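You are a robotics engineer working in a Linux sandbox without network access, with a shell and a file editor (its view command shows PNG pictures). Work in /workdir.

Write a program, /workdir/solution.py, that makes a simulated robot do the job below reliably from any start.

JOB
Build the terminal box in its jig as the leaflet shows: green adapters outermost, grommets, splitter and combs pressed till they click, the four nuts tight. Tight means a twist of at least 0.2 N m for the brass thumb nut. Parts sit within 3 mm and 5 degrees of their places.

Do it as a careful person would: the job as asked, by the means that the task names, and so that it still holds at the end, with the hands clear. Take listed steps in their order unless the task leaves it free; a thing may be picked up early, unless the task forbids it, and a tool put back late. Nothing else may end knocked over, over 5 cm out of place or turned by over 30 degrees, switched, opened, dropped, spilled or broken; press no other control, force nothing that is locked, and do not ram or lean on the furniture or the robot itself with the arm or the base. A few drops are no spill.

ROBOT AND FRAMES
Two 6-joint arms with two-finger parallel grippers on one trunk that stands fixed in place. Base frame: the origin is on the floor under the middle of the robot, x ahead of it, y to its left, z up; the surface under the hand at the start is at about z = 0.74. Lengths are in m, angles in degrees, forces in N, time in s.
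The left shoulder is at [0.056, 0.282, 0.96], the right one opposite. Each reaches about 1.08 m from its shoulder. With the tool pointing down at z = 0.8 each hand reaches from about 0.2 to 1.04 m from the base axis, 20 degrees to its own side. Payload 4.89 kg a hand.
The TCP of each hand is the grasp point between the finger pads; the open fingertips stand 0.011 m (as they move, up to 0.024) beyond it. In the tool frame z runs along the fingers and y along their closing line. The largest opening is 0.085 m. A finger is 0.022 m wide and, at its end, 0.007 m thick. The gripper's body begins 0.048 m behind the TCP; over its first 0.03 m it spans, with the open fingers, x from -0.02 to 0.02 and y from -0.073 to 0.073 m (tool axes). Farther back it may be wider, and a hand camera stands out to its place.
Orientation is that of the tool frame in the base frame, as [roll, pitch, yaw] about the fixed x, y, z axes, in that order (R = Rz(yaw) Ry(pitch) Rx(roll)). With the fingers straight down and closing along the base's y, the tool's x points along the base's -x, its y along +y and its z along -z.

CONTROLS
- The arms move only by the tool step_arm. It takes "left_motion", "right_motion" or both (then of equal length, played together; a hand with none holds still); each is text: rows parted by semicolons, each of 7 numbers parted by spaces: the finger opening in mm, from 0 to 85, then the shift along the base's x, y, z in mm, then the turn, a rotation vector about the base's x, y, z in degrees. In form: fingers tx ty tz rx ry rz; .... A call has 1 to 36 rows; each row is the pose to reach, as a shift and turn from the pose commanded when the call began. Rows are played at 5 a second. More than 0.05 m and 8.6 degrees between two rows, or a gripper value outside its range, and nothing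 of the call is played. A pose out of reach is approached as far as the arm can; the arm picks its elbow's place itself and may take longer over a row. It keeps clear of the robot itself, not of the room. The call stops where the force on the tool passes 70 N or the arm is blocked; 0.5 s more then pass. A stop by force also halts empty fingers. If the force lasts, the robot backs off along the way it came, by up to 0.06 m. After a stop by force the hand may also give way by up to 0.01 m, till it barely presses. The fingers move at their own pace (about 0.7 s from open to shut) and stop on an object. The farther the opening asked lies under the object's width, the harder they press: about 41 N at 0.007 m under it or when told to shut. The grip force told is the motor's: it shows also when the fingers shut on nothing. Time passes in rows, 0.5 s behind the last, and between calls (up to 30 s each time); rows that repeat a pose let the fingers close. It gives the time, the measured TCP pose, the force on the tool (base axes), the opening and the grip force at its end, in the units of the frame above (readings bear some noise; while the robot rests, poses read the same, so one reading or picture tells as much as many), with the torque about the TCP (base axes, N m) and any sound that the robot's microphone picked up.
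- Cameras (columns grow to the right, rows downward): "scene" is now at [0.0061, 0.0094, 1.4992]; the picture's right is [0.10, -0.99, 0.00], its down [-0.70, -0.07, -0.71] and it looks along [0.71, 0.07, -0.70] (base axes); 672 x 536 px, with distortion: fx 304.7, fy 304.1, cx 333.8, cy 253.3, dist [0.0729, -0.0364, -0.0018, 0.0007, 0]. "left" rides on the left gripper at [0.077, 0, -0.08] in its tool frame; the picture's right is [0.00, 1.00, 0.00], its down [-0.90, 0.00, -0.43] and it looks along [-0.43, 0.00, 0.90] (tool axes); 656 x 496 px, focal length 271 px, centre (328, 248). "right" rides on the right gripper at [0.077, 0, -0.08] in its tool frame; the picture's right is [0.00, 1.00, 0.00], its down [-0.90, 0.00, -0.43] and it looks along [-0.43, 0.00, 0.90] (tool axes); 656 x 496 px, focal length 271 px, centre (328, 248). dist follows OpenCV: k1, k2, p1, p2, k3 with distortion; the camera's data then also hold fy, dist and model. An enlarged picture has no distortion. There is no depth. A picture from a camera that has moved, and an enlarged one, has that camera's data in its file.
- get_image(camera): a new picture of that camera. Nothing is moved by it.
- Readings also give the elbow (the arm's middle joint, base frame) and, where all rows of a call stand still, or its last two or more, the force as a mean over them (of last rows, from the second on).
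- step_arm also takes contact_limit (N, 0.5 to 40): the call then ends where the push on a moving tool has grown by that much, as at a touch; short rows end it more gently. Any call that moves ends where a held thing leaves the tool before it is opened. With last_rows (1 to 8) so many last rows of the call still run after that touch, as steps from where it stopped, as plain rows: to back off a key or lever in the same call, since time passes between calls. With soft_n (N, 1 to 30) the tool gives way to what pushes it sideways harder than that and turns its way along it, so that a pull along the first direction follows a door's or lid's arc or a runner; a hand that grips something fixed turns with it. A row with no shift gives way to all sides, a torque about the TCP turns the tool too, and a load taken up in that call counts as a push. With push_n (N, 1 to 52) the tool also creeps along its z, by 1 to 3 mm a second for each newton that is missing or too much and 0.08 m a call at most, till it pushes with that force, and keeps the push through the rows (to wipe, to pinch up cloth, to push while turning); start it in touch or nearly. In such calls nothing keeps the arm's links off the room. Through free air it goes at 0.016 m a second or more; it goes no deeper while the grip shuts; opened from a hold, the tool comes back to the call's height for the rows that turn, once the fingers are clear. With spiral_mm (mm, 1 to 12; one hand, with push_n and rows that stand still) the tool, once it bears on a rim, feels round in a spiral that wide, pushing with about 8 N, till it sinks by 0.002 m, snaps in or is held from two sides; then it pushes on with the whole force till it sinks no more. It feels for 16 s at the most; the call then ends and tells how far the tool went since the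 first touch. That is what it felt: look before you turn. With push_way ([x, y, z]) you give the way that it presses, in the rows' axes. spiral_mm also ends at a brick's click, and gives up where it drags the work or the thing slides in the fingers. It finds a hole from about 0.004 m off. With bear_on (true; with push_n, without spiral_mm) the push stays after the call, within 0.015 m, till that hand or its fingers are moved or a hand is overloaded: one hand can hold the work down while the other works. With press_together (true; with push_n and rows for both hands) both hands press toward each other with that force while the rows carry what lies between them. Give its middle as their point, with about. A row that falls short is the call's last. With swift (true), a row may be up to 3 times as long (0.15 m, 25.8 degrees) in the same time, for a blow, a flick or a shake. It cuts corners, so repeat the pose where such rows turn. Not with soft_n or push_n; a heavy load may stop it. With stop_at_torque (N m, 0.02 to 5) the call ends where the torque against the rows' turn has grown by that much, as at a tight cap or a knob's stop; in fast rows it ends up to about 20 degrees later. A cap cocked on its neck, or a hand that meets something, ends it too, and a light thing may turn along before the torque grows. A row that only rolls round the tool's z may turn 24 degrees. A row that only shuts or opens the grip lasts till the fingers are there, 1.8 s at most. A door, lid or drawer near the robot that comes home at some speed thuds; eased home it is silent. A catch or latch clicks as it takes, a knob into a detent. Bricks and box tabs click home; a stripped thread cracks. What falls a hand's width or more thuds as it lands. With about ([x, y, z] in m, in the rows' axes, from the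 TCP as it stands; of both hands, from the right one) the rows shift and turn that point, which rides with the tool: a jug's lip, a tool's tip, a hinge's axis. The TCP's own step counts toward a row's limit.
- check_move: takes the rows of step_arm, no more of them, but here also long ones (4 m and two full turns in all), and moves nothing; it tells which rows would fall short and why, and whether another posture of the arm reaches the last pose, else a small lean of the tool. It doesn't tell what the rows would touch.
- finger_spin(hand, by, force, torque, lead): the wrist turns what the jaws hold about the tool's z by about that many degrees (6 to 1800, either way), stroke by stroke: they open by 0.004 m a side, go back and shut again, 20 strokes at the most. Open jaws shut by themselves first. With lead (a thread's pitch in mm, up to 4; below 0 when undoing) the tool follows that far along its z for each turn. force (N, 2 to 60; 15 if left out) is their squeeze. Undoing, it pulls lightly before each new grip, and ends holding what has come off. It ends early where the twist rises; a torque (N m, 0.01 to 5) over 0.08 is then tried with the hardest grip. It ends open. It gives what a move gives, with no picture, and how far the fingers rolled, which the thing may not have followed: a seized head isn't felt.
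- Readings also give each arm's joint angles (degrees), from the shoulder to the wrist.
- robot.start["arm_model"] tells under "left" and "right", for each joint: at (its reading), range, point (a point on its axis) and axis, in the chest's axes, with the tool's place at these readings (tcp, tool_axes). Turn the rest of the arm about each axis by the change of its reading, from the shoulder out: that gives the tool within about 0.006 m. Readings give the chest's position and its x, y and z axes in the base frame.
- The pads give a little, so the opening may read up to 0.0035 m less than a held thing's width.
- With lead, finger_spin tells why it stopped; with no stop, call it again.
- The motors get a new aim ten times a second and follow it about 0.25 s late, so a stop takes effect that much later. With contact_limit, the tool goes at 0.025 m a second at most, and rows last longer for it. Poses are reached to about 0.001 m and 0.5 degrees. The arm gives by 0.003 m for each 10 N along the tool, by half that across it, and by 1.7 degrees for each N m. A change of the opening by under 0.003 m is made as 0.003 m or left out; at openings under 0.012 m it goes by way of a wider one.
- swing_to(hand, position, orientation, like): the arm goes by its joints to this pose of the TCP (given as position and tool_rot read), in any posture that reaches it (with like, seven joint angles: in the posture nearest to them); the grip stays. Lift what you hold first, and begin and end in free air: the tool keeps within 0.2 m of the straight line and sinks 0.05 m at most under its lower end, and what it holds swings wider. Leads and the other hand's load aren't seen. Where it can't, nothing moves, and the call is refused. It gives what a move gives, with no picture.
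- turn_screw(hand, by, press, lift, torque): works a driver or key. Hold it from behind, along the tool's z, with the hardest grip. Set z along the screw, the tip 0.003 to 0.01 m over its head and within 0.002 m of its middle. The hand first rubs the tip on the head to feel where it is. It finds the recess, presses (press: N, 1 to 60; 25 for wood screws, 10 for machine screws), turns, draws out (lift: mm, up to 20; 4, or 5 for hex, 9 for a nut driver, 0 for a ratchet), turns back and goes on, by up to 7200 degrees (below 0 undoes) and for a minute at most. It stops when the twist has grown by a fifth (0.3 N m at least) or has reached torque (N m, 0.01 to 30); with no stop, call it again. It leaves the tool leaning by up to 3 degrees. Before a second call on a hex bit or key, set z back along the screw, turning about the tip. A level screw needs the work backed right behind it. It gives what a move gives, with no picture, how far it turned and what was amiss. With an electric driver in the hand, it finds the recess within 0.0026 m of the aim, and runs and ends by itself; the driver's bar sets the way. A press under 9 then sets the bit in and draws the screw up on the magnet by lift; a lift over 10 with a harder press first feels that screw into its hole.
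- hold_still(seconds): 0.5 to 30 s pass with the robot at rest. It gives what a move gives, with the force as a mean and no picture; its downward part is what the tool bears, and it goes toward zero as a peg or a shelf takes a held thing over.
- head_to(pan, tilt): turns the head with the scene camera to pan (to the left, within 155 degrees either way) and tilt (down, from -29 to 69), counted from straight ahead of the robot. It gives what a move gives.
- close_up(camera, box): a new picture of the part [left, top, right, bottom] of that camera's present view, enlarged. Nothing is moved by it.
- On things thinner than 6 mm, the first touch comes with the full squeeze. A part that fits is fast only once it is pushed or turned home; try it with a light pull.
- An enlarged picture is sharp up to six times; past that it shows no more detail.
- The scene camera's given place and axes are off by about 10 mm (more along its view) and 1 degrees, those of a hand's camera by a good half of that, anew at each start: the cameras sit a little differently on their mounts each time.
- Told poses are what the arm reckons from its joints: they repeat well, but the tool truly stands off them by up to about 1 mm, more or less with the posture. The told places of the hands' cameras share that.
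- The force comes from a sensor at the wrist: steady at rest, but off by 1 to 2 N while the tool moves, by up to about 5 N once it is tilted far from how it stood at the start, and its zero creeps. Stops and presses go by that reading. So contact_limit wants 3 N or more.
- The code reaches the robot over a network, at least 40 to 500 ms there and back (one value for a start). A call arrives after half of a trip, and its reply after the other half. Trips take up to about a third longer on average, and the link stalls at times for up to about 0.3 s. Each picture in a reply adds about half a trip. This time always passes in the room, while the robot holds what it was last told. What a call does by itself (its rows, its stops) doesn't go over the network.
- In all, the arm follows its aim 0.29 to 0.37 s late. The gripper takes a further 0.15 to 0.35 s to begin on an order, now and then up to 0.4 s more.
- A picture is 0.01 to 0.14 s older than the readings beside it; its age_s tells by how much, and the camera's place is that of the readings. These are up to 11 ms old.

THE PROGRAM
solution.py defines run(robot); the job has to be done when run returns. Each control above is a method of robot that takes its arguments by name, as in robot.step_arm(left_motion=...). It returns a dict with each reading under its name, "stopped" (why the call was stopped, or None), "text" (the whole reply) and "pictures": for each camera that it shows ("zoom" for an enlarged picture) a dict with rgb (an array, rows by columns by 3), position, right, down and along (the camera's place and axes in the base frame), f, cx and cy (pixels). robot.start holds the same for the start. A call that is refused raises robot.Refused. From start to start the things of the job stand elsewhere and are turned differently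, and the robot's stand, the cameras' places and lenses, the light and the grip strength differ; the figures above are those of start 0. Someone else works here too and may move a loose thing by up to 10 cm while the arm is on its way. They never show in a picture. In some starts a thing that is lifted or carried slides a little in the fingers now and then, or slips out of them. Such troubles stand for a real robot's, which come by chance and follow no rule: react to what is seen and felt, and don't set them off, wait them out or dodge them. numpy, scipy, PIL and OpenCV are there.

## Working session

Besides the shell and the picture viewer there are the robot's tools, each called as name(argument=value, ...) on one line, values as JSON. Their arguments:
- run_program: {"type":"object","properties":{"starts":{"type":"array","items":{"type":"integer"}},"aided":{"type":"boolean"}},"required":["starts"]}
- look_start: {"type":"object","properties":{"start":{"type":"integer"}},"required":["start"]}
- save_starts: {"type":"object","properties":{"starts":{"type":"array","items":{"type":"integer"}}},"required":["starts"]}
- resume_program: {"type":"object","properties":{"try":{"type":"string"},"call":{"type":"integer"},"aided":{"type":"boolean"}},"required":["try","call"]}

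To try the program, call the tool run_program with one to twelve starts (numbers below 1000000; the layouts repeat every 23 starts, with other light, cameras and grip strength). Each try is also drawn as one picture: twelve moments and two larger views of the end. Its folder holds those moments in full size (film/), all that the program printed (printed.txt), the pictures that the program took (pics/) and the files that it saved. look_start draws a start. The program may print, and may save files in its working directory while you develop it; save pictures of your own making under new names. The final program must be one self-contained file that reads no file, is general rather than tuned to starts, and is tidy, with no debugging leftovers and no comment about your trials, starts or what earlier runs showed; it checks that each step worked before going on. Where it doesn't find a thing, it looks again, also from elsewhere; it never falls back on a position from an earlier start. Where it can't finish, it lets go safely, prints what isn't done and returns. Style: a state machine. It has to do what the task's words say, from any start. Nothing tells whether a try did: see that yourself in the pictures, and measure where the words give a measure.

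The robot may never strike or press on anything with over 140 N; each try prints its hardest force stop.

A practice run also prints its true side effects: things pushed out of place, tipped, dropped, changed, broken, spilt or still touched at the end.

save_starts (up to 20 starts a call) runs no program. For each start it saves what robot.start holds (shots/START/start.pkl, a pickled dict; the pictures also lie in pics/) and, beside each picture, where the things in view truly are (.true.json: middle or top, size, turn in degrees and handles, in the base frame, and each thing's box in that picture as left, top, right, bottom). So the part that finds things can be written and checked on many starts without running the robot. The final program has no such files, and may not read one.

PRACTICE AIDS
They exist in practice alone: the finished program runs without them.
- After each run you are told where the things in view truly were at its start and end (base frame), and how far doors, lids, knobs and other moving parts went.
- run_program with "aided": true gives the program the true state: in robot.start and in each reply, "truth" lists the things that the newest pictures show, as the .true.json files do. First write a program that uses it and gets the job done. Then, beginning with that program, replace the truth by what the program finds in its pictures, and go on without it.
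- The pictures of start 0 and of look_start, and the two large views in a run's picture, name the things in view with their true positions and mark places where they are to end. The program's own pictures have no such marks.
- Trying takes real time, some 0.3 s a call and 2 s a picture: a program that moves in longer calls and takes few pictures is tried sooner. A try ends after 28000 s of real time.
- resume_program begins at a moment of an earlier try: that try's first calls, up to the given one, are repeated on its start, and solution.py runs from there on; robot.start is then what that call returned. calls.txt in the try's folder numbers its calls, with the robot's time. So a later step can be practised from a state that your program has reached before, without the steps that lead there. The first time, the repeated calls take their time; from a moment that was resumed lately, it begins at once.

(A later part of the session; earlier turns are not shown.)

```bash
cd /workdir && cat src/15_models.py src/17_kinds.py
```

```text
# ---------------------------------------------------------------------------------------------------------------------
# The housing, the parts and the hand (mm). The housing's x points to its adapter end, its y to its back.
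# ---------------------------------------------------------------------------------------------------------------------

TABLE = 0.74
BOTH = (-1, 1)
STUDS = [(x, y) for x, y in ((-70, -80), (70, 80), (70, -80), (-70, 80))]


def housing_shape(spacing):
    rim = outline(208, 138, 6)
    solids = [prism(np.vstack([rim[s * rim[:, 1] > 0], [[-104, 60 * s], [104, 60 * s]]]), 0, 42) for s in BOTH]
    solids += [block(95, 104, -60, 60, 0, 42), block(-104, -95, -60, 60, 0, 18), block(-95, 95, -60, 60, 0, 4)]
    solids += [block(-104, -95, a, b, 18, 42) for a, b in ((-60, -39), (-17, 17), (39, 60))]
    solids += [block(-95, 95, 60 * s, 63 * s, 41, 46, 0.8) for s in BOTH] + [block(95, 98, -60, 60, 41, 46, 0.8)]
    solids += [block(-98, -95, a, b, 41, 46, 0.8) for a, b in ((-60, -43), (-13, 13), (43, 60))]
    solids += [rod(3, 10, 48, 1, 0, x, -13) for x in (-58, 34)] + [block(x - 8, x + 8, -38, 12, 2, 12, 1) for x in (-58, 34)]
    solids += [block(-63, 3, 29, 47, 3, 27), rod(12.6, 3, 21, 0, 0, 26, 39)]
    solids += [block(x, x + 4.1, y + 5.4 * s, y + 9.5 * s, 3, 30) for x in (60, 67.9) for y in (-45, -15, 15, 45) for s in BOTH]
    solids += [block(60, 72, a, b, 3, 30) for a, b in ((-60, -54.5), (-35.5, -24.5), (-5.5, 5.5), (24.5, 35.5), (54.5, 60))]
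    solids += [rod(3, 40, 67, 1, 0, x, y) for x, y in STUDS]
    solids += [block(x - 11, x + 11, y - 11, y + 11, 0, 42, 2) for x, y in STUDS]
    return Shape(solids, [level(outline(60.6, 12.6, 0, -30, 38), 26), level(ring(9.6, 24, 26, 39), 21)], spacing)


def plate(length, width, height):
    return prism(outline(length, width, 6), 0, height)


def cassette_shape():
    end = outline(112, 56, 6)
    solids = [prism(np.vstack([end[s * end[:, 0] > 0], [[40 * s, -28], [40 * s, 28]]]), 0, 12) for s in BOTH]
    solids += [block(-40, 40, 25 * s, 28 * s, 0, 12) for s in BOTH]
    solids += [block(-40, 40, -25, 25, 0, 2), block(-22.4, 22.4, -13.4, 13.4, 1, 5.2)]
    return Shape(solids, [level(ring(3.6, 16, 46 * s), 12) for s in BOTH])


def gasket_shape():
    rim = outline(208, 138, 6)
    solids = [prism(np.vstack([rim[s * rim[:, 1] > 0], [[-104, 63.5 * s], [104, 63.5 * s]]]), 0, 7.7) for s in BOTH]
    return Shape(solids + [block(98.5 * s, 104 * s, -63.5, 63.5, 0, 7.7) for s in BOTH], spacing=3.0)


def cover_shape():
    solids = [plate(208, 138, 8), block(-33, 33, -7, 7, 5, 26, 3)]
    solids += [block(x - 11, x + 11, y * 60 / 80, y * 91 / 80, 0, 8) for x, y in STUDS]
    return Shape(solids, [level(ring(3.65, 16, x, y), 8) for x, y in STUDS], 3.0)


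HOUSING, ROUGH_HOUSING = housing_shape(2.0), housing_shape(9.0)
JIG = Shape([block(105 * sx, 120 * sx, 44 * sy, 85 * sy, 0, 14) for sx in BOTH for sy in BOTH]
            + [block(82 * sx, 105 * sx, 70 * sy, 85 * sy, 0, 14) for sx in BOTH for sy in BOTH], spacing=20)
ADAPTER = Shape([block(-13.7, 13.7, -5, 5, 0, 26, 1.2, 1.2), block(-1.5, 1.5, -9, 9, 0, 26, 1, 1)], spacing=0.8)
GROMMET = Shape([block(a, b, -half, half, 0, 23.55, 0, 1.25) for a, b, half in ((-9, -4.85, 14), (-4.85, 4.85, 10.6), (4.85, 9, 14))],
                spacing=0.8)
CAPSULE = Shape([rod(9, 0, 38, 1.2, 1.2)], spacing=1.0)
SPLITTER = Shape([block(-30, 30, -6, 6, 0, 20.9, 0, 1.1)], [np.array([[x, -6, z] for x, z in outline(40, 10, 0, 0, 14)])], 1.0)
CASSETTE = cassette_shape()
COMB = Shape([block(-19.9, 19.9, -11, 11, 0, 7.2, 0, 0.9), block(-19.5, 19.5, -9.85, 9.85, 6, 8)], spacing=1.0)
LID = Shape([plate(112, 56, 8)], [level(ring(3.6, 16, 46 * s), 8) for s in BOTH])
GASKET = gasket_shape()
COVER = cover_shape()
NUT = Shape([rod(12.4, 6, 15, 0.85), rod(7.2, 0, 7)], [level(ring(3.3, 16), 15)], 1.0)


def fingertip(opening):
    """How far the fingertips stand beyond the TCP."""
    return math.sqrt(57.5 ** 2 - (opening / 2 - 5.5) ** 2) - 33.2


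def pads(opening):
    tip = fingertip(opening)
    side = np.vstack([outline(22, 9, 4.4, 0, tip - 4.5), [[-11, tip - 37.5], [11, tip - 37.5]]])
    return [np.array([[x, s * (opening / 2 + y), z] for x, z in side for y in (0, 6.4)]) for s in BOTH]


@functools.lru_cache(maxsize=None)
def finger_shape(opening):
    """The fingers in the tool's frame, at an opening in whole mm."""
    tip, half, solids = fingertip(opening), opening / 2, pads(opening)
    for s in BOTH:
        solids.append(np.array([[x, s * y, z] for x in (-7, 7) for y, z in (
            (half + 3, tip - 2), (half + 8, tip - 2), (half + 13.5, tip - 9), (half + 13.5, tip - 38), (half + 3, tip - 38))]))
        solids.append(np.array([[x, s * y, z] for x in (-14, 14) for y, z in (
            (half, tip - 38), (half + 15, tip - 35), (half + 32, tip - 56), (max(half + 32, 62), -85), (10, -85))]))
    return Shape(solids, spacing=10)


@functools.lru_cache(maxsize=None)
def hand_shape(opening):
    """The fingers with the gripper's body and its camera."""
    body = [block(-42, 42, -46, 46, -260, -96), block(-32, 32, -46, 46, -96, -58), block(-61, -30, -29, 29, -129, -80)]
    camera = np.array([[x, y, z] for y in (-28, 28) for x, z in ((60, -88), (92, -77), (108, -110), (84, -129), (30, -129), (30, -100))])
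    return Shape([solid / MM for solid in finger_shape(opening).solids] + body + [camera], spacing=3.0)


def resting(shape, turns):
    """The pose in which a shape, turned so, lies on the ground with its middle over the origin."""
    pose = functools.reduce(np.matmul, [turn(*one) for one in turns], np.eye(4))
    x, y, _ = carry(pose, shape.middle)
    return shift(-x, -y, -lowest(shape, pose)) @ pose


# Where an upright part can be gripped: the fingertips' middle, the heading of the closing line, and the width.
Pinch = namedtuple("Pinch", "x y z heading width")


class Kind:
    """A sort of part, with the most that each tint may cover of it.

    Its rests are the ways it can lie: the first is the usual one, the others follow a fall and may show other tints.
    Where its seat leaves no room for a deep grip, it is let go so many mm above the seat.
    """

    def __init__(self, name, shape, tints, pinches, rests=([],), underside=None, above=0.0, marks=""):
        self.name, self.shape, self.tints, self.pinches = name, shape, tints, [Pinch(*one) for one in pinches]
        self.rests, self.underside, self.above = [resting(shape, turns) for turns in rests], underside or tints, above * MM
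        self.round, self.reversible = "round" in marks, "reversible" in marks
        self.yaws = range(0, 360, 30) if self.round else (0,) if "labelled" in marks else (0, 180)

    def disorder(self, pose):
        """The number of quarter turns by which this pose is off upright."""
        quarters = round(tilt(pose) / 90)
        return quarters % 2 if self.reversible else quarters


class Thing:
    """A loose part. Its rivals are other poses that look much the same from afar; a propped one isn't flat on the table."""

    def __init__(self, kind, pose, score=1.0, propped=False):
        self.kind, self.pose, self.score, self.propped, self.rivals = kind, pose, score, propped, []

    @property
    def middle(self):
        return carry(self.pose, self.kind.shape.middle)

    @property
    def upright(self):
        return tilt(self.pose) < 10 and not self.propped


FLAT, OVER, SIDE, BACK, END = [], [("x", 180)], [("x", 90)], [("x", -90)], [("y", 90)]
ADAPTER_PINCHES = [(0, 0, 8, 0, 27.4), (0, 0, 3, 90, 18)]
ADAPTER_RESTS = [FLAT, SIDE + [("y", 19.5)], END]
CASSETTE_PINCHES = [(0, 0, 3, 90, 56)] + [(x, 0, 4.5, 90, 56) for x in (23, -23)] + [(x, 0, 2, 90, 56) for x in (38, -38)]
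GASKET_PINCHES = [(x * s, y * s, 2.4, 90 * (y > 60), 5.5) for x, y in ((0, 66.25), (45, 66.25), (-45, 66.25), (101.25, 0)) for s in BOTH]
KINDS = {kind.name: kind for kind in [
    Kind("grommet", GROMMET, dict(dark=1, pale=0.4), [(0, 0, 6, 0, 18), (0, 0, 3, 90, 28)], [END, FLAT, SIDE, OVER]),
    Kind("green adapter", ADAPTER, dict(green=1, dark=0.4, pale=0.2), ADAPTER_PINCHES, ADAPTER_RESTS, marks="reversible"),
    Kind("blue adapter", ADAPTER, dict(blue=1, dark=0.4), ADAPTER_PINCHES, ADAPTER_RESTS, marks="reversible"),
    Kind("capsule", CAPSULE, dict(orange=1, red=0.6, yellow=0.7, pale=0.3), [(0, 0, 20, 0, 18)], [FLAT, SIDE], marks="round reversible"),
    Kind("splitter", SPLITTER, dict(pale=1, dark=0.6), [(0, 0, 9, 0, 60), (0, 0, 3, 90, 12)], [BACK, FLAT, SIDE, OVER], marks="labelled"),
    Kind("white cassette", CASSETTE, dict(pale=1, dark=0.1), CASSETTE_PINCHES, [FLAT, OVER, END]),
    Kind("yellow cassette", CASSETTE, dict(yellow=1, pale=0.2), CASSETTE_PINCHES, [FLAT, OVER, END]),
    Kind("comb", COMB, dict(pale=1, dark=0.45), [(0, 0, 1.8, 90, 22), (0, 0, 1.8, 0, 40)], [FLAT, OVER, SIDE, END],
         underside=dict(dark=1, pale=0.2), above=2),
    Kind("lid", LID, dict(red=1, pale=0.2), [(x, 0, 1.5, 90, 56) for x in (0, 20, -20, 38, -38)], marks="reversible"),
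    Kind("gasket", GASKET, dict(red=1, orange=1, pale=0.6, dark=0.2), GASKET_PINCHES, above=2, marks="reversible"),
    Kind("cover", COVER, dict(pale=1, dark=0.1), [(0, 0, 10, 90, 14)]),
    Kind("nut", NUT, dict(yellow=1, pale=0.85, dark=0.15), [(0, 0, 4, 0, 24.6)], [FLAT, OVER, SIDE, [("x", 49)]], marks="round"),
]}

# The leaflet's steps: the part, its seat in the housing, the height at which it first meets the housing, and what follows.
Step = namedtuple("Step", "kind seat entry finish")
STEPS = [Step(KINDS[name], shift(x * MM, y * MM, z * MM), entry * MM, finish) for name, x, y, z, entry, finish in [
    ("grommet", -99.5, -28, 18, 46, "press"), ("grommet", -99.5, 28, 18, 46, "press"),
    ("green adapter", 66, -45, 14, 30, None), ("blue adapter", 66, -15, 14, 30, None),
    ("blue adapter", 66, 15, 14, 30, None), ("green adapter", 66, 45, 14, 30, None),
    ("capsule", 26, 39, 4, 21, None), ("splitter", -30, 38, 20, 27, "press"),
    ("white cassette", -12, -13, 12, 48, None), ("comb", -12, -13, 14, 17.2, "press"),
    ("yellow cassette", -12, -13, 24, 48, None), ("comb", -12, -13, 26, 29.2, "press"),
    ("lid", -12, -13, 36, 48, None), ("gasket", 0, 0, 42, 46, None), ("cover", 0, 0, 50, 67, None),
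    *[("nut", x, y, 58, 67, "thread") for x, y in STUDS]]]
```

```bash
cd /workdir && cat src/20_vision.py src/25_finding.py
```

```text
# ---------------------------------------------------------------------------------------------------------------------
# Fitting models to the edges in pictures
# ---------------------------------------------------------------------------------------------------------------------

class Picture:
    """A picture with its lens, and the pose and opening of the hand that took it."""

    def __init__(self, data, tool, opening):
        self.rgb, self.tool, self.opening = data["rgb"], tool, opening
        self.focal, self.centre = data["f"], np.array([data["cx"], data["cy"]]) - 0.5
        self.size = np.array(self.rgb.shape[1::-1])
        self.smooth = cv2.GaussianBlur(np.sqrt(self.rgb.astype(np.float32) + 4) * 16, (0, 0), 0.8)

    def pixels(self, points):
        """Where points given in the camera's frame appear."""
        return points[..., :2] / np.maximum(points[..., 2:], 1e-3) * self.focal + self.centre

    def rays(self, pixels):
        return np.c_[(np.asarray(pixels, float) - self.centre) / self.focal, np.ones(len(pixels))]

    def shows(self, pixels, border=3):
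        return np.all((pixels > border) & (pixels < self.size - 1 - border), axis=-1)

    def steps(self, pixels, normals, reach):
        """The strength of the colour step at half-pixel offsets along each normal."""
        offsets = np.arange(-2 * reach - 1, 2 * reach + 2) / 2
        profile = 0.0
        for aside in (-1.5, 0.0, 1.5):
            middle = pixels + aside * normals[:, ::-1] * [1, -1]
            spots = (middle[:, None] + offsets[:, None] * normals[:, None]).astype(np.float32)
            profile = profile + cv2.remap(self.smooth, spots, None, cv2.INTER_CUBIC, borderMode=cv2.BORDER_REPLICATE) / 3
        return offsets[1:-1], np.linalg.norm(profile[:, 2:] - profile[:, :-2], axis=2) / math.sqrt(3)


class Sight:
    """One shape in one picture. pose(x) is its pose in the camera's frame; screens are (shape, pose) that may hide it."""

    def __init__(self, picture, shape, pose, screens=()):
        self.picture, self.shape, self.pose, self.screens = picture, shape, pose, screens

    def choose(self, x):
        pose = self.pose(x)
        chosen, outer = self.shape.facing(inverse(pose)[:3, 3])
        seen = carry(pose, self.shape.points[chosen])
        keep = self.picture.shows(self.picture.pixels(seen)) & (seen[:, 2] > 0.02)
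        for screen, screen_pose in self.screens:
            back = inverse(screen_pose)
            keep[keep] = ~screen.hides(back[:3, 3], carry(back, seen[keep]))
        self.chosen, self.outer = chosen[keep], outer[keep]

    def project(self, x):
        return self.picture.pixels(carry(self.pose(x), self.shape.points[self.chosen]))

    def measure(self, x, reach_mm):
        """Per edge point: pixel, normal, offset to the likeliest edge in pixels, its clarity, and pixels per mm."""
        pose, picture = self.pose(x), self.picture
        seen = carry(pose, self.shape.points[self.chosen])
        pixels = picture.pixels(seen)
        along = picture.pixels(seen + self.shape.tangents[self.chosen] @ pose[:3, :3].T * MM) - pixels
        scale = picture.focal * MM / seen[:, 2]
        length = np.linalg.norm(along, axis=1) + 1e-9
        normals = along[:, ::-1] * [1, -1] / length[:, None]
        reach = np.maximum(reach_mm * scale, 1.5)
        offsets, strength = picture.steps(pixels, normals, int(np.clip(1.5 * np.median(reach), 3, 60)))
        before, here, after = strength[:, :-2], strength[:, 1:-1], strength[:, 2:]
        clarity = here ** 2 / (here ** 2 + 4.0 ** 2)
        score = ((here > before) & (here >= after)) * clarity * here ** 0.5
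        best = np.argmax(score * np.exp(-(offsets[1:-1] / reach[:, None]) ** 2), axis=1)
        rows = np.arange(len(best))
        before, here, after = before[rows, best], here[rows, best], after[rows, best]
        offset = offsets[1:-1][best] + 0.25 * np.clip((after - before) / (2 * here - before - after + 1e-6), -1, 1)
        weight = self.shape.share[self.chosen] * np.minimum(1.0, length / scale)
        return pixels, normals, offset, clarity[rows, best] * (score[rows, best] > 0), weight, scale


Fit = namedtuple("Fit", "x support supports seen evidence")


def fit(sights, spread, reaches=(4, 2, 1, 0.5), start=None):
    """Finds the numbers x, each expected within its spread of zero, that lay the shapes' edges on the pictures' edges.

    support is the share of the visible edges that were found, supports that in each sight, and seen their length in mm.
    evidence weighs one reading of a picture against another: edges found closely, less those that should have shown.
    """
    spread = np.asarray(spread, float)
    free = np.flatnonzero(spread > 0)
    x = np.zeros(len(spread)) if start is None else np.array(start, float)
    prior = np.diag(spread[free] ** -2.0)
    found, total, evidence = np.zeros((3, len(sights)))
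    for reach, first in itertools.product(reaches, (True, False, False)):
        normal, pull = prior.copy(), -prior @ x[free]
        for number, sight in enumerate(sights):
            if first:
                sight.choose(x)
            found[number] = total[number] = evidence[number] = 0.0
            if len(sight.chosen):
                pixels, normals, offset, clarity, weight, scale = sight.measure(x, reach)
                slopes = np.array([((sight.project(x + 0.01 * np.eye(len(x))[k]) - pixels) * normals).sum(1) / 0.01
                                   for k in free]).T
                weight = weight * sight.shape.spacing / MM
                noise = np.hypot(0.5, 0.2 * scale)
                trust = weight * clarity / noise ** 2 / 4 / (1 + (offset / np.maximum(0.4 * reach * scale, 0.5)) ** 2)
                normal += slopes.T @ (slopes * trust[:, None])
                pull += slopes.T @ (trust * offset)
                found[number] = weight @ (clarity * np.exp(-(offset / np.maximum(0.45 * scale, 1.1)) ** 2))
                total[number] = weight.sum()
                close = clarity * np.exp(-(offset / np.maximum(0.25 * scale, 1.1)) ** 2)
                evidence[number] = weight @ (close - (1 - close) * np.where(sight.outer, 1.0, 0.3))
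        x[free] += np.linalg.solve(normal, pull)
    return Fit(x, found.sum() / (total.sum() + 1e-9), found / (total + 1e-9), total.sum(), evidence.sum())




# ---------------------------------------------------------------------------------------------------------------------
# Finding things by their tint and outline
# ---------------------------------------------------------------------------------------------------------------------

TINTS = ["table", "pale", "dark", "blue", "green", "yellow", "orange", "red"]
TABLE_CHROMA = np.array([-0.22, 0.19])


def colour_of(rgb):
    """Red against green, blue against green, and brightness, all as logarithms."""
    logs = np.log(np.asarray(rgb, np.float32) + 12)
    return np.stack([logs[..., 0] - logs[..., 1], logs[..., 2] - logs[..., 1], logs.mean(-1)], -1)


def table_colour(picture):
    colours = colour_of(picture.rgb[:picture.size[1] * 3 // 5]).reshape(-1, 3)
    return np.median(colours[(colours[:, 1] - colours[:, 0] > 0.25) & (colours[:, 1] > 0.06)], axis=0)


def tint_map(picture, table):
    """For each pixel, the number of its tint. The table's colour serves as the white balance."""
    colours = colour_of(cv2.GaussianBlur(picture.rgb, (0, 0), 0.7)) - table
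    chroma, light = colours[..., :2] + TABLE_CHROMA, colours[..., 2]
    strength = np.linalg.norm(chroma, axis=-1) / np.linalg.norm(TABLE_CHROMA)
    hue = np.degrees(np.arctan2(chroma[..., 1], chroma[..., 0]))
    bluish, greyish = (hue > 70) & (hue < 170), strength < 0.55
    rules = {"dark": (light < -0.45) & greyish | (light < -0.9) & (strength < 1.3), "pale": greyish,
             "blue": bluish & (strength > 1.55), "table": bluish, "green": np.abs(hue) > 125, "yellow": hue < -57, "orange": hue < -22}
    return np.select(list(rules.values()), [TINTS.index(name) for name in rules], TINTS.index("red"))


def silhouette(picture, shape, pose, window=None, scale=1.0):
    """The pixels that a shape covers, within a window (left, top, width, height) of the picture shrunk by scale."""
    left, top, width, height = window or (0, 0, *picture.size)
    mask = np.zeros((round(height * scale), round(width * scale)), np.uint8)
    for solid in shape.solids:
        seen = carry(pose, solid)
        if seen[:, 2].max() > 0.02:
            pixels = (picture.pixels(np.maximum(seen, [-9, -9, 0.01])) - (left, top) + 0.5) * scale - 0.5
            cv2.fillConvexPoly(mask, cv2.convexHull(np.round(pixels * 8).astype(np.int32)), 1, shift=3)
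    return mask > 0


def grown(mask, pixels):
    disc = cv2.getStructuringElement(cv2.MORPH_ELLIPSE, (2 * abs(round(pixels)) + 1,) * 2)
    return (cv2.dilate if pixels > 0 else cv2.erode)(mask.astype(np.uint8), disc) > 0


def middle_of(mask):
    return np.argwhere(mask).mean(0)[::-1]


def on_plane(picture, camera, pixels, height):
    """The points at this height that show at these pixels."""
    rays = picture.rays(pixels) @ camera[:3, :3].T
    return camera[:3, 3] + rays * ((height - camera[2, 3]) / np.minimum(rays[:, 2:], -0.05))


def filled(mask):
    hull = np.zeros(mask.shape, np.uint8)
    if mask.any():
        cv2.fillConvexPoly(hull, cv2.convexHull(cv2.findNonZero(mask.astype(np.uint8))), 1)
    return hull > 0


class Patch:
    """A connected piece of a picture that isn't table, cut out with some margin and shrunk to a handy size."""

    def __init__(self, picture, camera, mask, hidden):
        left, top, width, height = cv2.boundingRect(mask.astype(np.uint8))
        pad = max(width, height) // 2 + 3
        self.picture, self.camera, self.back = picture, camera, inverse(camera)
        self.window = (left - pad, top - pad, width + 2 * pad, height + 2 * pad)
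        self.scale = min(2.0, 130 / max(self.window[2:]))
        self.mask, self.open = self.cut(mask), self.cut(~hidden)
        self.hull = filled(self.mask) & self.open
        self.pixel, self.whole = middle_of(mask), (grown(mask, 2) & hidden).sum() < 0.15 * (grown(mask, 2) & ~mask).sum()

    def cut(self, mask):
        left, top, width, height = self.window
        edge = (self.scale - 1) / 2
        warp = np.array([[self.scale, 0, edge - left * self.scale], [0, self.scale, edge - top * self.scale]])
        return cv2.warpAffine(mask.astype(np.float32), warp, (round(width * self.scale), round(height * self.scale))) > 0.5

    def drawn(self, shape, pose, hulls=False):
        """How well the shape at this pose covers the patch, or the one's hull the other's, and where it would show."""
        whole = silhouette(self.picture, shape, self.back @ pose, self.window, self.scale)
        shown, mask = whole & self.open, self.mask
        in_sight = shown.sum() / max(whole.sum(), 1)
        if hulls:
            shown, mask = filled(shown) & self.open, self.hull
        return (shown & mask).sum() / max((shown | mask).sum(), 1) * in_sight ** 0.35, shown

    def match(self, shape, rest, yaw, floor):
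        """The overlap of the hulls and the pose of the shape, lying so, when its middle is put on the patch's."""
        height = floor + carry(rest, shape.corners)[:, 2].max() / 2
        aim = self.pixel
        for _ in range(4):
            x, y, _ = on_plane(self.picture, self.camera, [aim], height)[0]
            pose = shift(x, y, floor) @ turn("z", yaw) @ rest
            overlap, shown = self.drawn(shape, pose, hulls=True)
            if not shown.any() or not self.hull.any():
                break
            aim = aim + (middle_of(self.hull) - middle_of(shown)) / self.scale
        return overlap, pose

    def best_match(self, shape, rest, floor, yaws):
        _, pose = max((self.match(shape, rest, yaw, floor) for yaw in yaws), key=lambda one: one[0])
        for size, hulls in ((4, True), (4, True), (2, True), (2, False), (1, False)):
            best = self.drawn(shape, pose, hulls)[0]
            for axis, sign in itertools.product((0, 1, 5) if len(yaws) > 1 else (0, 1), BOTH):
                place = shift(*(pose @ inverse(rest))[:3, 3])
                other = place @ nudge(np.eye(6)[axis] * sign * size) @ inverse(place) @ pose
                overlap = self.drawn(shape, other, hulls)[0]
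                if overlap > best:
                    best, pose = overlap, other
        return best, pose


class Overview:
    """A picture sorted into table, patches on it, and what lies beyond it or behind the screens."""

    def __init__(self, picture, camera, table, screens):
        self.picture, self.camera, self.tints = picture, camera, tint_map(picture, table)
        self.per_mm = picture.focal * MM / (camera[2, 3] - TABLE)
        _, labels, stats, _ = cv2.connectedComponentsWithStats(grown(self.tints == 0, -2).astype(np.uint8))
        large = np.flatnonzero(stats[1:, 4] > 0.15 * stats[1:, 4].max(initial=0)) + 1
        beyond = np.ones(self.tints.shape, np.uint8)
        self.rim = np.zeros((0, 2))
        if len(large):
            self.rim = cv2.convexHull(cv2.findNonZero(np.isin(labels, large).astype(np.uint8)))[:, 0]
            cv2.fillConvexPoly(beyond, self.rim, 0)
        self.hidden = beyond > 0
        self.hidden[[0, -1]] = self.hidden[:, [0, -1]] = True
        for shape, pose in screens:
            self.hidden |= grown(silhouette(picture, shape, pose), 1 + 2 * self.per_mm)

    def patches(self, narrowest=0.0):
        """Each patch, without its pieces that are narrower than so many mm, and the share of each tint in it."""
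        mask = grown(grown((self.tints > 0) & ~self.hidden, 1 + self.per_mm / 2), -1 - self.per_mm / 2) & ~self.hidden
        if narrowest:
            mask &= grown(grown(mask, -narrowest * self.per_mm / 2), (narrowest / 2 + 15) * self.per_mm)
        count, labels, stats, _ = cv2.connectedComponentsWithStats(mask.astype(np.uint8))
        for label in range(1, count):
            if stats[label, 4] > 60 * self.per_mm ** 2:
                piece = labels == label
                core = grown(piece, -1) if grown(piece, -1).sum() > 0.3 * piece.sum() else piece
                shares = np.bincount(self.tints[core], minlength=len(TINTS))[1:]
                yield Patch(self.picture, self.camera, piece, self.hidden), dict(zip(TINTS[1:], shares / max(shares.sum(), 1)))

    def things(self, kinds, known, any_rest):
        """The best reading of each patch as a known thing or a part of one of these kinds, and whether it shows whole."""
        for patch, shares in self.patches():
            def tinted(kind, pose):
                usual = abs(pose[2, :3] @ kind.rests[0][2, :3] - 1) < 0.1
                return sum(min(shares[name], most) for name, most in (kind.tints if usual else kind.underside).items())

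            readings = [Thing(thing.kind, thing.pose, 1.05 * patch.drawn(thing.kind.shape, thing.pose)[0] * tinted(thing.kind, thing.pose))
                        for thing in known if thing.kind in kinds and not thing.propped]
            for kind in kinds:
                for rest in kind.rests if any_rest else kind.rests[:1]:
                    if tinted(kind, rest) > 0.4 and patch.match(kind.shape, rest, 0, TABLE)[0] > 0.2:
                        yaws = [0] if kind.round and abs(rest[2, 2]) > 0.9 else range(0, 360 if kind.round else 180, 12)
                        overlap, pose = patch.best_match(kind.shape, rest, TABLE, yaws)
                        readings.append(Thing(kind, pose, overlap * tinted(kind, rest) * (1.0 if rest is kind.rests[0] else 0.97)))
            best = max(readings, key=lambda thing: thing.score, default=None)
            if best:
                best.rivals = [one.pose for one in readings if one is not best and one.kind is best.kind and one.score > 0.8 * best.score]
                yield best, patch.whole

    def foot_points(self, housing):
        """Points behind the housing, in its frame, where the bare table ends at something wide and pale."""
        x, y = np.meshgrid(np.arange(-0.4, 0.4, 0.01), np.arange(0.17, 0.37, 0.002), indexing="ij")
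        pixels = self.picture.pixels(carry(inverse(self.camera) @ housing, np.stack([x, y, 0 * x], -1)))
        columns, rows = np.clip(pixels.round().astype(int), 0, self.picture.size - 1).transpose(2, 0, 1)
        tints = np.where(self.hidden[rows, columns], -1, self.tints[rows, columns])
        runs = np.lib.stride_tricks.sliding_window_view(tints, 18, axis=1)
        ends = np.all(runs[..., :3] == 0, -1) & np.all(runs[..., 3:] > 0, -1) & ((runs == 1).sum(-1) > 6)
        return np.c_[x[:, 3:-14][ends], y[:, 3:-14][ends]]

    def is_gone(self, thing):
        """Whether bare table shows where the thing should be."""
        covered = silhouette(self.picture, thing.kind.shape, inverse(self.camera) @ thing.pose)
        shown = covered & ~self.hidden
        return shown.sum() > max(0.5 * covered.sum(), 20) and (self.tints[shown] == 0).mean() > 0.8
```

```bash
cd /workdir && cat src/30_arm.py
```

```text
# ---------------------------------------------------------------------------------------------------------------------
# The arms
# ---------------------------------------------------------------------------------------------------------------------

DOWN = np.diag([-1.0, 1.0, -1.0, 1.0])
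MOUNT = shift(0.077, 0, -0.08) @ turn("y", -25.5) @ turn("z", 90)
CARRY_HEIGHT = 0.085
FULL_STRETCH = 0.814
Posture = namedtuple("Posture", "stretch roll joints")


class Mishap(Exception):
    """A step didn't go as it should."""


def tool_pose(position, yaw=0.0, lean=(0.0, 0.0)):
    """The tool pointing down, turned by yaw and then tipped by a level rotation vector, both in degrees."""
    return shift(*position) @ nudge([0, 0, 0, *lean, 0]) @ turn("z", yaw) @ DOWN


def yaw_and_lean(pose):
    axis = np.cross(-UP, pose[:3, 2])
    lean = unit(axis[:2]) * tilt(pose @ DOWN)
    return heading(nudge([0, 0, 0, *-lean, 0]) @ pose @ DOWN), lean


def raised(pose, height):
    return shift(0, 0, height) @ pose


class Link:
    """Passes calls on to the robot, and keeps its newest readings and what it has heard."""

    def __init__(self, robot):
        self.robot, self.readings, self.heard = robot, robot.start, ""

    def call(self, control, **arguments):
        try:
            reply = getattr(self.robot, control)(**arguments)
        except self.robot.Refused as refusal:
            raise Mishap(f"{control} was refused: {refusal}") from refusal
        if "left_position" in reply:
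            self.readings = reply
            self.heard += str(reply.get("heard", ""))
        return reply


class Arm:
    """An arm with its hand and camera. Its load is the thing that it holds, with its pose in the tool's frame."""

    def __init__(self, link, side):
        self.link, self.side = link, side
        self.outward = 1 if side == "left" else -1
        self.shoulder = np.array([0.06, 0.42 * self.outward, 0.96])
        self.home = tool_pose([0.55, 0.5 * self.outward, 1.05])
        self.mount, self.lens, self.table_colour, self.asked, self.load = MOUNT, None, None, 85.0, None

    def reading(self, name):
        return self.link.readings[f"{self.side}_{name}"]

    @property
    def tool(self):
        pose = shift(*self.reading("position"))
        pose[:3, :3] = Rotation.from_euler("xyz", self.reading("tool_rot"), degrees=True).as_matrix()
        return pose

    @property
    def opening(self):
        return self.reading("opening") / MM

    @property
    def empty(self):
        return self.opening < self.asked + 2.5

    def posture(self, pose):
        """How far the elbow is stretched and the wrist rolled at this pose, and where the wrist's joints are."""
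        (xx, yx, zx, px), (xy, yy, zy, py), (xz, yz, zz, pz) = pose[:3].tolist()
        wrist = np.array([px - 0.242 * zx, py - 0.242 * zy, pz - 0.242 * zz])
        x, y = wrist[0] - self.shoulder[0], wrist[1] - self.shoulder[1]
        angle = math.atan2(y, x) + self.outward * math.asin(min(1.0, 0.134 / math.hypot(x, y)))
        c, s = math.cos(angle), math.sin(angle)
        ahead = np.array([-zz * c, -zz * s, zx * c + zy * s]) / math.hypot(zz, zx * c + zy * s)
        bend = wrist - 0.1 * ahead
        forearm = bend + 0.134 * self.outward * np.array([-s, c, 0.0])
        roll = math.degrees(math.atan2(ahead @ (yx, yy, yz), -ahead @ (xx, xy, xz)))
        return Posture(math.dist(forearm, self.shoulder), roll, (wrist, bend, forearm))

    def reaches(self, pose):
        posture = self.posture(pose)
        return 0.3 < posture.stretch < FULL_STRETCH - 0.002 and abs(posture.roll) < 168

    def eased(self, pose):
        """The pose, leaning outward by as much as the arm needs to reach it."""
        x, y = unit((pose[:3, 3] - self.shoulder)[:2])
        for _ in range(60):
            if self.posture(pose).stretch > FULL_STRETCH:
                pose = about(pose[:3, 3], nudge([0, 0, 0, 0.2 * y, -0.2 * x, 0])) @ pose
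        return pose

    def play(self, poses, **options):
        """Plays the poses as rows. They count from the measured pose, which takes out the arm's standing error."""
        start = self.tool
        rows = []
        for pose in poses:
            rotation = Rotation.from_matrix(pose[:3, :3] @ start[:3, :3].T).as_rotvec(degrees=True)
            rows.append(" ".join(f"{value:.3f}" for value in (self.asked, *(pose[:3, 3] - start[:3, 3]) / MM, *rotation)))
        return self.link.call("step_arm", **{f"{self.side}_motion": "; ".join(rows)}, **options)

    def line(self, start, end, stride):
        """Poses from start to end, at most a stride apart, along which the wrist rolls within its range."""
        (yaw0, lean0), (yaw1, lean1) = yaw_and_lean(start), yaw_and_lean(end)
        rolled = self.posture(start).roll - self.posture(end).roll
        swing = rolled + wrap(yaw1 - yaw0 - rolled)
        way = end[:3, 3] - start[:3, 3]
        count = math.ceil(max(np.linalg.norm(way) / stride, (abs(swing) + np.linalg.norm(lean1 - lean0)) / 7.0, 0.1))
        return [tool_pose(start[:3, 3] + way * k / count, yaw0 + swing * k / count, lean0 + (lean1 - lean0) * k / count)
                for k in range(1, count + 1)]

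    def move(self, *stations, stride=0.035):
        """Goes through free air by way of the stations, and checks that it has come to the last."""
        poses = []
        for station in stations:
            poses += self.line(poses[-1] if poses else self.tool, station, stride)
        poses = [self.eased(pose) for pose in poses + poses[-1:]]
        for first in range(0, len(poses), 36):
            self.play_freely(poses[first:first + 36])
        for allowed in (1.0, 3.0):
            error = difference(self.tool, poses[-1])
            if np.linalg.norm(error[:3]) < allowed and np.linalg.norm(error[3:]) < allowed / 2:
                return
            self.play_freely(self.line(self.tool, poses[-1], stride) + poses[-1:])
        if np.linalg.norm(difference(self.tool, poses[-1])[:3]) > 3:
            raise Mishap(f"the {self.side} arm fell short")

    def play_freely(self, poses):
        self.check(self.play(poses))

    def check(self, reply, touch=False):
        if self.load and self.empty:
            raise Mishap(f"the {self.load.kind.name} has slipped out of the fingers")
        if reply["stopped"] and not touch:
            raise Mishap(f"the {self.side} arm was stopped: {reply['stopped']}")

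    def fingers(self, opening):
        self.asked = float(np.clip(opening, 0, 85))
        self.play([self.tool] * 2)

    def release(self, opening):
        self.load = None
        self.fingers(opening)

    def corners(self, pose):
        """The corners of the hand and of its load, with the tool at this pose."""
        points = carry(pose, hand_shape(round(self.asked)).corners)
        return np.vstack([points, carry(pose @ self.load.pose, self.load.kind.shape.corners)]) if self.load else points

    def shortfall(self, pose):
        """By how much the hand or its load hangs too low to pass over everything on the table."""
        return max(0.0, TABLE + CARRY_HEIGHT - self.corners(pose)[:, 2].min())

    def travel(self, goal, walls=()):
        """Rises clear of everything on the table, goes over to above the goal, off the walls, and comes down to it."""
        def high(pose):
            return raised(pose, self.shortfall(pose))

        def clear(pose):
            for shape, wall in walls:
                x, y, z = carry(inverse(wall), self.corners(pose)).T
                near = (np.abs(x) < shape.high[0] + 0.04) & (z < shape.high[2] + 0.02)
                pose = shift(*-wall[:3, 1] * np.max(y[near] + 0.015, initial=0.0)) @ pose
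            return high(pose)

        start, end = high(self.tool), high(goal)
        self.move(start, *[clear(pose) for pose in self.line(start, end, 0.035)[:-1]], end, goal)

    def lower(self, goal, limit):
        """Goes slowly toward the goal till the push has grown by the limit; tells how far short of it the tool stands."""
        self.check(self.play(self.line(self.tool, raised(goal, -0.0005), 0.002), contact_limit=limit), touch=True)
        return self.tool[2, 3] - goal[2, 3]

    def push(self, force, seconds, **options):
        self.check(self.play([self.tool] * round(5 * seconds), push_n=force, **options), touch=True)

    def rise(self, height=None):
        """Goes straight up, by this height or else till it is clear, also from a pose in which it presses on something."""
        height = (height or self.shortfall(self.tool)) + 0.0005 * max(0.0, self.reading("force")[2])
        self.play_freely([self.eased(pose) for pose in self.line(self.tool, raised(self.tool, height), 0.008)])

    def viewpoint(self, point, distance, roll=0.0):
        """A pose from which the camera looks down on the point, leaning out only as far as the arm needs to."""
        away = unit((point - self.shoulder)[:2])
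        for lean in range(0, 55, 5):
            pose = tool_pose([0, 0, 0], math.degrees(math.atan2(away[1], away[0])) - roll, (lean * away[1], -lean * away[0]))
            pose[:3, 3] = point - carry(pose, MOUNT[:3, 3] + distance * unit(np.array([-0.25, 0, 1])))
            if self.reaches(pose):
                return pose
        return None

    def look(self, point=None, radius=None):
        """A picture; with a point and a radius, an enlarged one of the ball around that point."""
        if point is None:
            self.lens = Picture(self.link.call("get_image", camera=self.side)["pictures"][self.side], self.tool, self.opening)
            return self.lens
        seen, size = carry(inverse(self.tool @ self.mount), point), self.lens.size
        half = size * np.clip(self.lens.focal * radius * np.linalg.norm(seen) / seen[2] ** 2 / size[1], 1 / 12, 1 / 2)
        middle = np.clip(self.lens.pixels(seen), half, size - half)
        box = [round(value) for value in (*middle - half, *middle + half)]
        return Picture(self.link.call("close_up", camera=self.side, box=box)["pictures"]["zoom"], self.tool, self.opening)
```

```bash
cd /workdir && cat src/40_bench.py
```

```text
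# ---------------------------------------------------------------------------------------------------------------------
# What is known of the table, and the choice of grips and places
# ---------------------------------------------------------------------------------------------------------------------

# An arm takes a thing with the tool at grip, in the thing's frame, and brings it to goal: its seat, if final.
Plan = namedtuple("Plan", "arm thing grip width opening goal final")
LEAFLET = Shape([block(-235, 235, 0, 120, 0, 330)], spacing=40)
RELEASE = 3.5


def gripping(tip, angle, lean, width):
    """The tool's pose with its fingertips at tip, closing along the heading angle and leaning about that line."""
    return shift(*tip) @ turn("z", angle - 90) @ turn("y", lean) @ DOWN @ shift(0, 0, -fingertip(width) * MM)


def corner_drop(lean):
    """How far the corner of a leaning pad hangs under the middle of its tip."""
    return (6.5 * math.sin(math.radians(abs(lean))) + 4.5 * (1 - math.cos(math.radians(lean)))) * MM


def handles(thing):
    """The ways to take a thing across two faces: a point between them, the closing line, the width, and the thing's axes."""
    kind, size = thing.kind, (thing.kind.shape.high - thing.kind.shape.low) / MM
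    ways = [(pinch.x, pinch.y, pinch.heading // 90, pinch.width) for pinch in kind.pinches] + [(0, 0, 2, size[2])] * int(size.max() < 70)
    level_x = math.degrees(math.atan2(-thing.pose[2, 0], thing.pose[2, 1]))
    for (x, y, axis, width), yaw in itertools.product(ways, level_x + np.arange(0, 180, 30) if kind.round else [0]):
        frame = thing.pose @ turn("z", yaw)
        yield carry(frame, [x * MM, y * MM, kind.shape.middle[2]]), frame[:3, axis], width, frame[:3, :3].T


def bites(thing, point, closing, width, backward, tipping):
    """Tool poses that close on a handle with the wrist toward backward, from the deepest grip to the shallowest.

    The pads stay off the table both as the thing lies and when it is tipped.
    """
    shape, axes = thing.kind.shape, np.eye(4)
    axes[:3, :3] = np.c_[np.cross(backward, closing), closing, -backward]
    across, along, deep = ((carry(thing.pose, shape.points) - point) @ axes[:3, :3] / MM).T
    touched = np.abs(np.abs(along) - width / 2) < 0.5
    tips, grips = np.vstack(pads(width + 7)) * MM, []
    for aside, depth in itertools.product((0, 3, -3, 6, -6), np.arange(12.0, -22.0, -0.5)):
        bite = depth - deep[touched & (np.abs(across - aside) < 9)].min(initial=math.inf)
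        tool = shift(*point) @ axes @ shift(aside * MM, 0, (depth - fingertip(width)) * MM)
        corners = carry(tool, tips)
        if (3.5 < bite < 30 and corners[:, 2].min() > TABLE + 0.0013
                and carry(tipping, corners)[:, 2].min() > lowest(shape, tipping @ thing.pose) + 0.0013):
            grips.append((depth - 0.2 * abs(aside), aside, tool))
    chosen = []
    for depth, aside, tool in sorted(grips, key=lambda grip: -grip[0]):
        if all(abs(depth - other[0]) + abs(aside - other[1]) / 3 > 1.9 for other in chosen):
            chosen.append((depth, aside, tool))
    return [tool for _, _, tool in chosen]


def tipping_grips(thing):
    """Turns that put the thing on a better face, each with tool poses and a width; the most upright and least leaning first."""
    kind, options = thing.kind, []
    for point, closing, width, axes in handles(thing):
        steepest = unit(UP - closing * closing[2])
        for top in [sign * axis for axis in axes for sign in BOTH if abs(axis @ closing) < 0.5 and abs(closing[2]) < 0.72]:
            tipping = np.eye(4)
            tipping[:3, :3] = np.array([closing, np.cross(top, closing), top])
            tipping = turn("z", math.degrees(math.atan2(closing[1], closing[0]))) @ tipping
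            disorder = kind.disorder(tipping @ thing.pose)
            height = np.ptp(carry(tipping @ thing.pose, kind.shape.corners)[:, 2])
            askew = thing.propped or np.abs(axes[:, 2]).max() < 0.99
            for lean in (0, 15, -15, 30, -30, 45, -45) if askew or disorder < kind.disorder(thing.pose) else ():
                backward = nudge([0, 0, 0, *closing * lean])[:3, :3] @ steepest
                leans = np.degrees(np.arccos(np.clip([backward[2], backward @ top], -1, 1)))
                if leans.max() < 50 and top[2] > -0.2:
                    cost = 40 * disorder + leans.sum() / 4 + leans.max() / 2 + (disorder > 0) * height / MM / 2
                    options.append((cost, point, closing, width, backward, tipping))
    for _, point, closing, width, backward, tipping in sorted(options, key=lambda option: option[0]):
        yield tipping, bites(thing, point, closing, width, backward, tipping), width


class Bench:
    """The housing's pose, what is built into it, the leaflet, the outline of the table's top, and the loose things."""

    def __init__(self):
        self.housing, self.built, self.leaflet, self.top, self.loose = None, [], [], np.zeros((0, 2)), []

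    def fixtures(self):
        built = [(shape, self.housing @ seat) for shape, seat in self.built]
        return [(HOUSING, self.housing), (JIG, self.housing)] + built + self.leaflet

    def obstacles(self, but=None):
        return self.fixtures() + [(thing.kind.shape, thing.pose) for thing in self.loose if thing is not but]

    def screens(self, arm, picture, things=()):
        """What may hide things in a picture, as shapes with their poses in the camera's frame."""
        back = inverse(picture.tool @ arm.mount)
        hand = [(finger_shape(round(picture.opening)), inverse(arm.mount))]
        if arm.load:
            hand.append((arm.load.kind.shape, inverse(arm.mount) @ arm.load.pose))
        return hand + [(shape, back @ pose) for shape, pose in self.fixtures() + [(one.kind.shape, one.pose) for one in things]]

    def overview(self, arm, picture, things=()):
        return Overview(picture, picture.tool @ arm.mount, arm.table_colour, self.screens(arm, picture, things))

    def find_leaflet(self, views):
        """Takes the longest straight run of foot points in these views for the leaflet's lower edge."""
        x, y = np.vstack([self.overview(arm, picture).foot_points(self.housing) for arm, picture in views]).T
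        lines = itertools.product(np.arange(0.18, 0.34, 0.003), np.arange(-0.2, 0.2, 0.01))
        on_line = max((np.abs(y - offset - slope * x) < 0.004 for offset, slope in lines), key=np.sum)
        if len(np.unique(x[on_line])) > 15:
            slope, offset = np.polyfit(x[on_line], y[on_line], 1)
            middle = (x[on_line].min() + x[on_line].max()) / 2
            foot = shift(middle, offset + slope * middle - 0.004) @ turn("z", math.degrees(math.atan(slope)))
            self.leaflet = [(LEAFLET, self.housing @ foot)]

    def notice(self, arm, picture, kinds, any_rest=False, masked=()):
        """Brings the list of loose things up to date with a picture, in which the masked things are left out."""
        overview = self.overview(arm, picture, masked)
        rim = on_plane(picture, overview.camera, overview.rim, TABLE)[:, :2]
        self.top = cv2.convexHull(np.vstack([self.top, rim]).astype(np.float32))[:, 0]
        self.loose = [thing for thing in self.loose if not overview.is_gone(thing)]
        for thing, whole in overview.things(kinds, self.loose, any_rest):
            known = [other for other in self.loose if np.linalg.norm(other.middle - thing.middle) < 0.015
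                     or clearance(thing.kind.shape, thing.pose, [(other.kind.shape, other.pose)]) < 0]
            if thing.score > 0.5 and np.linalg.norm(thing.middle[:2]) < 1.25 and (whole or not known):
                thing.score *= 1.0 if whole else 0.7
                self.loose = [other for other in self.loose if other not in known] + [thing]

    def room(self, arm, tool, opening, obstacles):
        """The free gap round the hand at this pose, in mm; negative where the arm can't be there."""
        if not arm.reaches(tool):
            return -1.0
        hand = hand_shape(round(opening))
        wrist = np.array(arm.posture(tool).joints)
        if lowest(hand, tool) < TABLE + 0.001 or wrist[:, 2].min() < TABLE + 0.11:
            return -1.0
        if tilt(tool @ DOWN) > 20 and any(other.gaps(carry(inverse(pose), wrist)).min() < 0.075 for other, pose in obstacles):
            return -1.0
        return clearance(hand, tool, obstacles, 0.008) / MM

    def approach(self, arm, thing, tool, width, spare=0.0):
        """The opening with which the hand can come down round the thing, or None, and the gap that is left then."""
        for margin, least in ((12, 3.0), (7, 1.2), (3.5, 0.0))[:2 + thing.propped]:
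            opening = min(width + spare + margin, 85)
            room = self.room(arm, tool, opening, self.obstacles(thing))
            if room > least:
                return opening, room - 12 + margin
        return None, 0.0

    def seating(self, arms, thing, step):
        """The best plan that takes the thing straight to its seat, or None. The tool leans only to reach a far seat."""
        kind, best = thing.kind, (-math.inf, None)
        goals = [self.housing @ raised(step.seat, kind.above) @ turn("z", angle) for angle in kind.yaws]
        far = not any(arm.reaches(tool_pose(goals[0][:3, 3] + 0.03 * UP)) for arm in arms)
        choices = itertools.product(arms, enumerate(kind.pinches), kind.yaws if kind.round else (0, 180), (0, 1.5, 3, 5) if far else (0,))
        for arm, (rank, pinch), yaw, lean in choices if thing.upright else ():
            grip = gripping(np.array(pinch[:3]) * MM + UP * corner_drop(lean), pinch.heading + yaw, lean, pinch.width)
            opening, room = self.approach(arm, thing, thing.pose @ grip, pinch.width)
            for goal in goals if opening else ():
                rolls = [abs(arm.posture(pose @ grip).roll) for pose in (thing.pose, goal)]
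                merit = min(room, 6) - sum(rolls) / 100 - rank - 3 * lean - 3 * (arm is not arms[0])
                if merit + 3 > best[0]:
                    seat_room = self.room(arm, goal @ grip, pinch.width + RELEASE, self.fixtures())
                    if seat_room > -0.2 and merit + min(seat_room, 3) > best[0]:
                        best = (merit + min(seat_room, 3), Plan(arm, thing, grip, pinch.width, opening, goal, True))
        return best[1]

    def lifting(self, arm, thing, tool, width, spare=0.0, twist=np.eye(4), tipping=np.eye(4)):
        """The plan to lift the thing so, or None. The jaws may twist it; its goal is to lie, tipped, at the origin."""
        opening, shape, held = self.approach(arm, thing, tool, width, spare)[0], thing.kind.shape, twist @ thing.pose
        if not opening:
            return None
        lying = tipping @ held
        lying = shift(*-carry(lying, shape.middle)[:2], TABLE - lowest(shape, lying)) @ lying
        return Plan(arm, Thing(thing.kind, held), inverse(held) @ tool, width, opening, lying, False)

    def shifts(self, arms, thing):
        """Plans that lift the thing as it lies, the plainest first."""
        if thing.upright:
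            pinches = [(carry(thing.pose, np.array(pinch[:3]) * MM), heading(thing.pose) + pinch.heading, pinch.width)
                       for pinch in sorted(thing.kind.pinches, key=lambda pinch: pinch.z)]
        else:
            pinches = [(np.r_[point[:2], TABLE + 0.002], math.degrees(math.atan2(axis[1], axis[0])), width)
                       for point, axis, width, _ in handles(thing) if abs(axis[2]) < 0.1]
        turns = range(0, 360, 30) if thing.kind.round and thing.upright else (0, 180)
        for skew, lean in itertools.product((0, 10, 20), (0, 10, 20, 30, 40, 50)):
            for (tip, angle, width), yaw, a, b, arm in itertools.product(pinches, turns, {skew, -skew}, {lean, -lean}, arms):
                spare = width * (1 / math.cos(math.radians(a)) - 1) + 22 * math.tan(math.radians(skew))
                tool = gripping(tip + UP * corner_drop(b), angle + yaw + a, b, width)
                yield self.lifting(arm, thing, tool, width, spare, about(tip, turn("z", a)))

    def tippings(self, arms, thing):
        """Plans that lift a thing that isn't upright, to set it down on a better face."""
        for tipping, tools, width in tipping_grips(thing):
            for arm, yaw in itertools.product(arms, (0, 180)):
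                plans = (self.lifting(arm, thing, tool @ turn("z", yaw), width, tipping=tipping) for tool in tools)
                yield next((plan for plan in plans if plan and clearance(
                    hand_shape(round(plan.opening)), plan.grip, [(thing.kind.shape, np.eye(4))]) > 0.5 * MM), None)

    def inside(self, points):
        """How far each point lies from the table's edge."""
        return np.array([cv2.pointPolygonTest(self.top, (float(x), float(y)), True) for x, y, *_ in points])

    def spots(self, arm, thing):
        """Free places on the table within the arm's easy reach, from the nearest to the farthest."""
        steps = np.arange(-0.5, 0.51, 0.025)
        grid = level(thing.middle[:2] + np.array(list(itertools.product(steps, steps))), TABLE + 0.003)
        girth = np.sort(thing.kind.shape.high - thing.kind.shape.low)[1] / 2
        grid = grid[np.linalg.norm((grid - arm.shoulder)[:, :2], axis=1) < 0.86 + min(girth, 0.04)]
        grid = grid[self.inside(grid) > girth + 0.03]
        for shape, pose in self.obstacles(thing):
            grid = grid[shape.gaps(carry(inverse(pose), grid)).min(1) > girth + 0.02]
        return grid[np.argsort(np.linalg.norm(grid - thing.middle, axis=1))][:120, :2]

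    def stagings(self, picks, thing, spots):
        """Plans that set the thing down on these spots."""
        shape, others = thing.kind.shape, self.obstacles(thing)
        for spot, yaw in itertools.product(spots, (0, 30, -30, 60, -60, 90, -90, 180)):
            for pick in picks:
                goal = shift(*spot) @ turn("z", yaw) @ pick.goal
                if (pick.arm.reaches(goal @ pick.grip) and clearance(shape, goal, others) > 0.02
                        and self.inside(carry(goal, shape.corners[::4])).min() > 0.025
                        and self.room(pick.arm, goal @ pick.grip, pick.opening, others) > 4):
                    yield pick._replace(goal=goal)
                    break

    def staging(self, arms, thing, picks, is_better):
        """The first plan that begins with one of these picks and leaves the thing better placed, or None."""
        picks = filter(None, picks)
        takers = sorted(arms, key=lambda arm: np.linalg.norm(arm.shoulder - self.housing[:3, 3]))
        for some in (list(itertools.islice(picks, 8)) for _ in range(3)):
            for taker in takers if some else ():
                for plan in itertools.islice(self.stagings(some, thing, self.spots(taker, thing)), 200):
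                    if is_better(self.standing(thing.kind, plan.goal)):
                        return plan
        return None

    @staticmethod
    def standing(kind, pose):
        """A thing at this pose; one that is the same either way up is taken to be the right way up."""
        flipped = kind.reversible and pose[2, 2] < -0.5
        return Thing(kind, pose @ about(kind.shape.middle, turn("x", 180)) if flipped else pose)

    def plan(self, arms, thing, step):
        """The next move with this thing: to its seat, else tipped upright, else to a better place."""
        everything = self.loose
        self.loose = [other for other in everything if other is not thing]

        def is_ready(placed):
            return bool(self.seating(arms, placed, step) if placed.upright else any(self.tippings(arms, placed)))

        try:
            if thing.upright:
                return self.seating(arms, thing, step) or self.staging(arms, thing, self.shifts(arms, thing), is_ready)
            return (self.staging(arms, thing, self.tippings(arms, thing), is_ready)
                    or self.staging(arms, thing, () if thing.propped else self.shifts(arms, thing), is_ready))
        finally:
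            self.loose = everything
```

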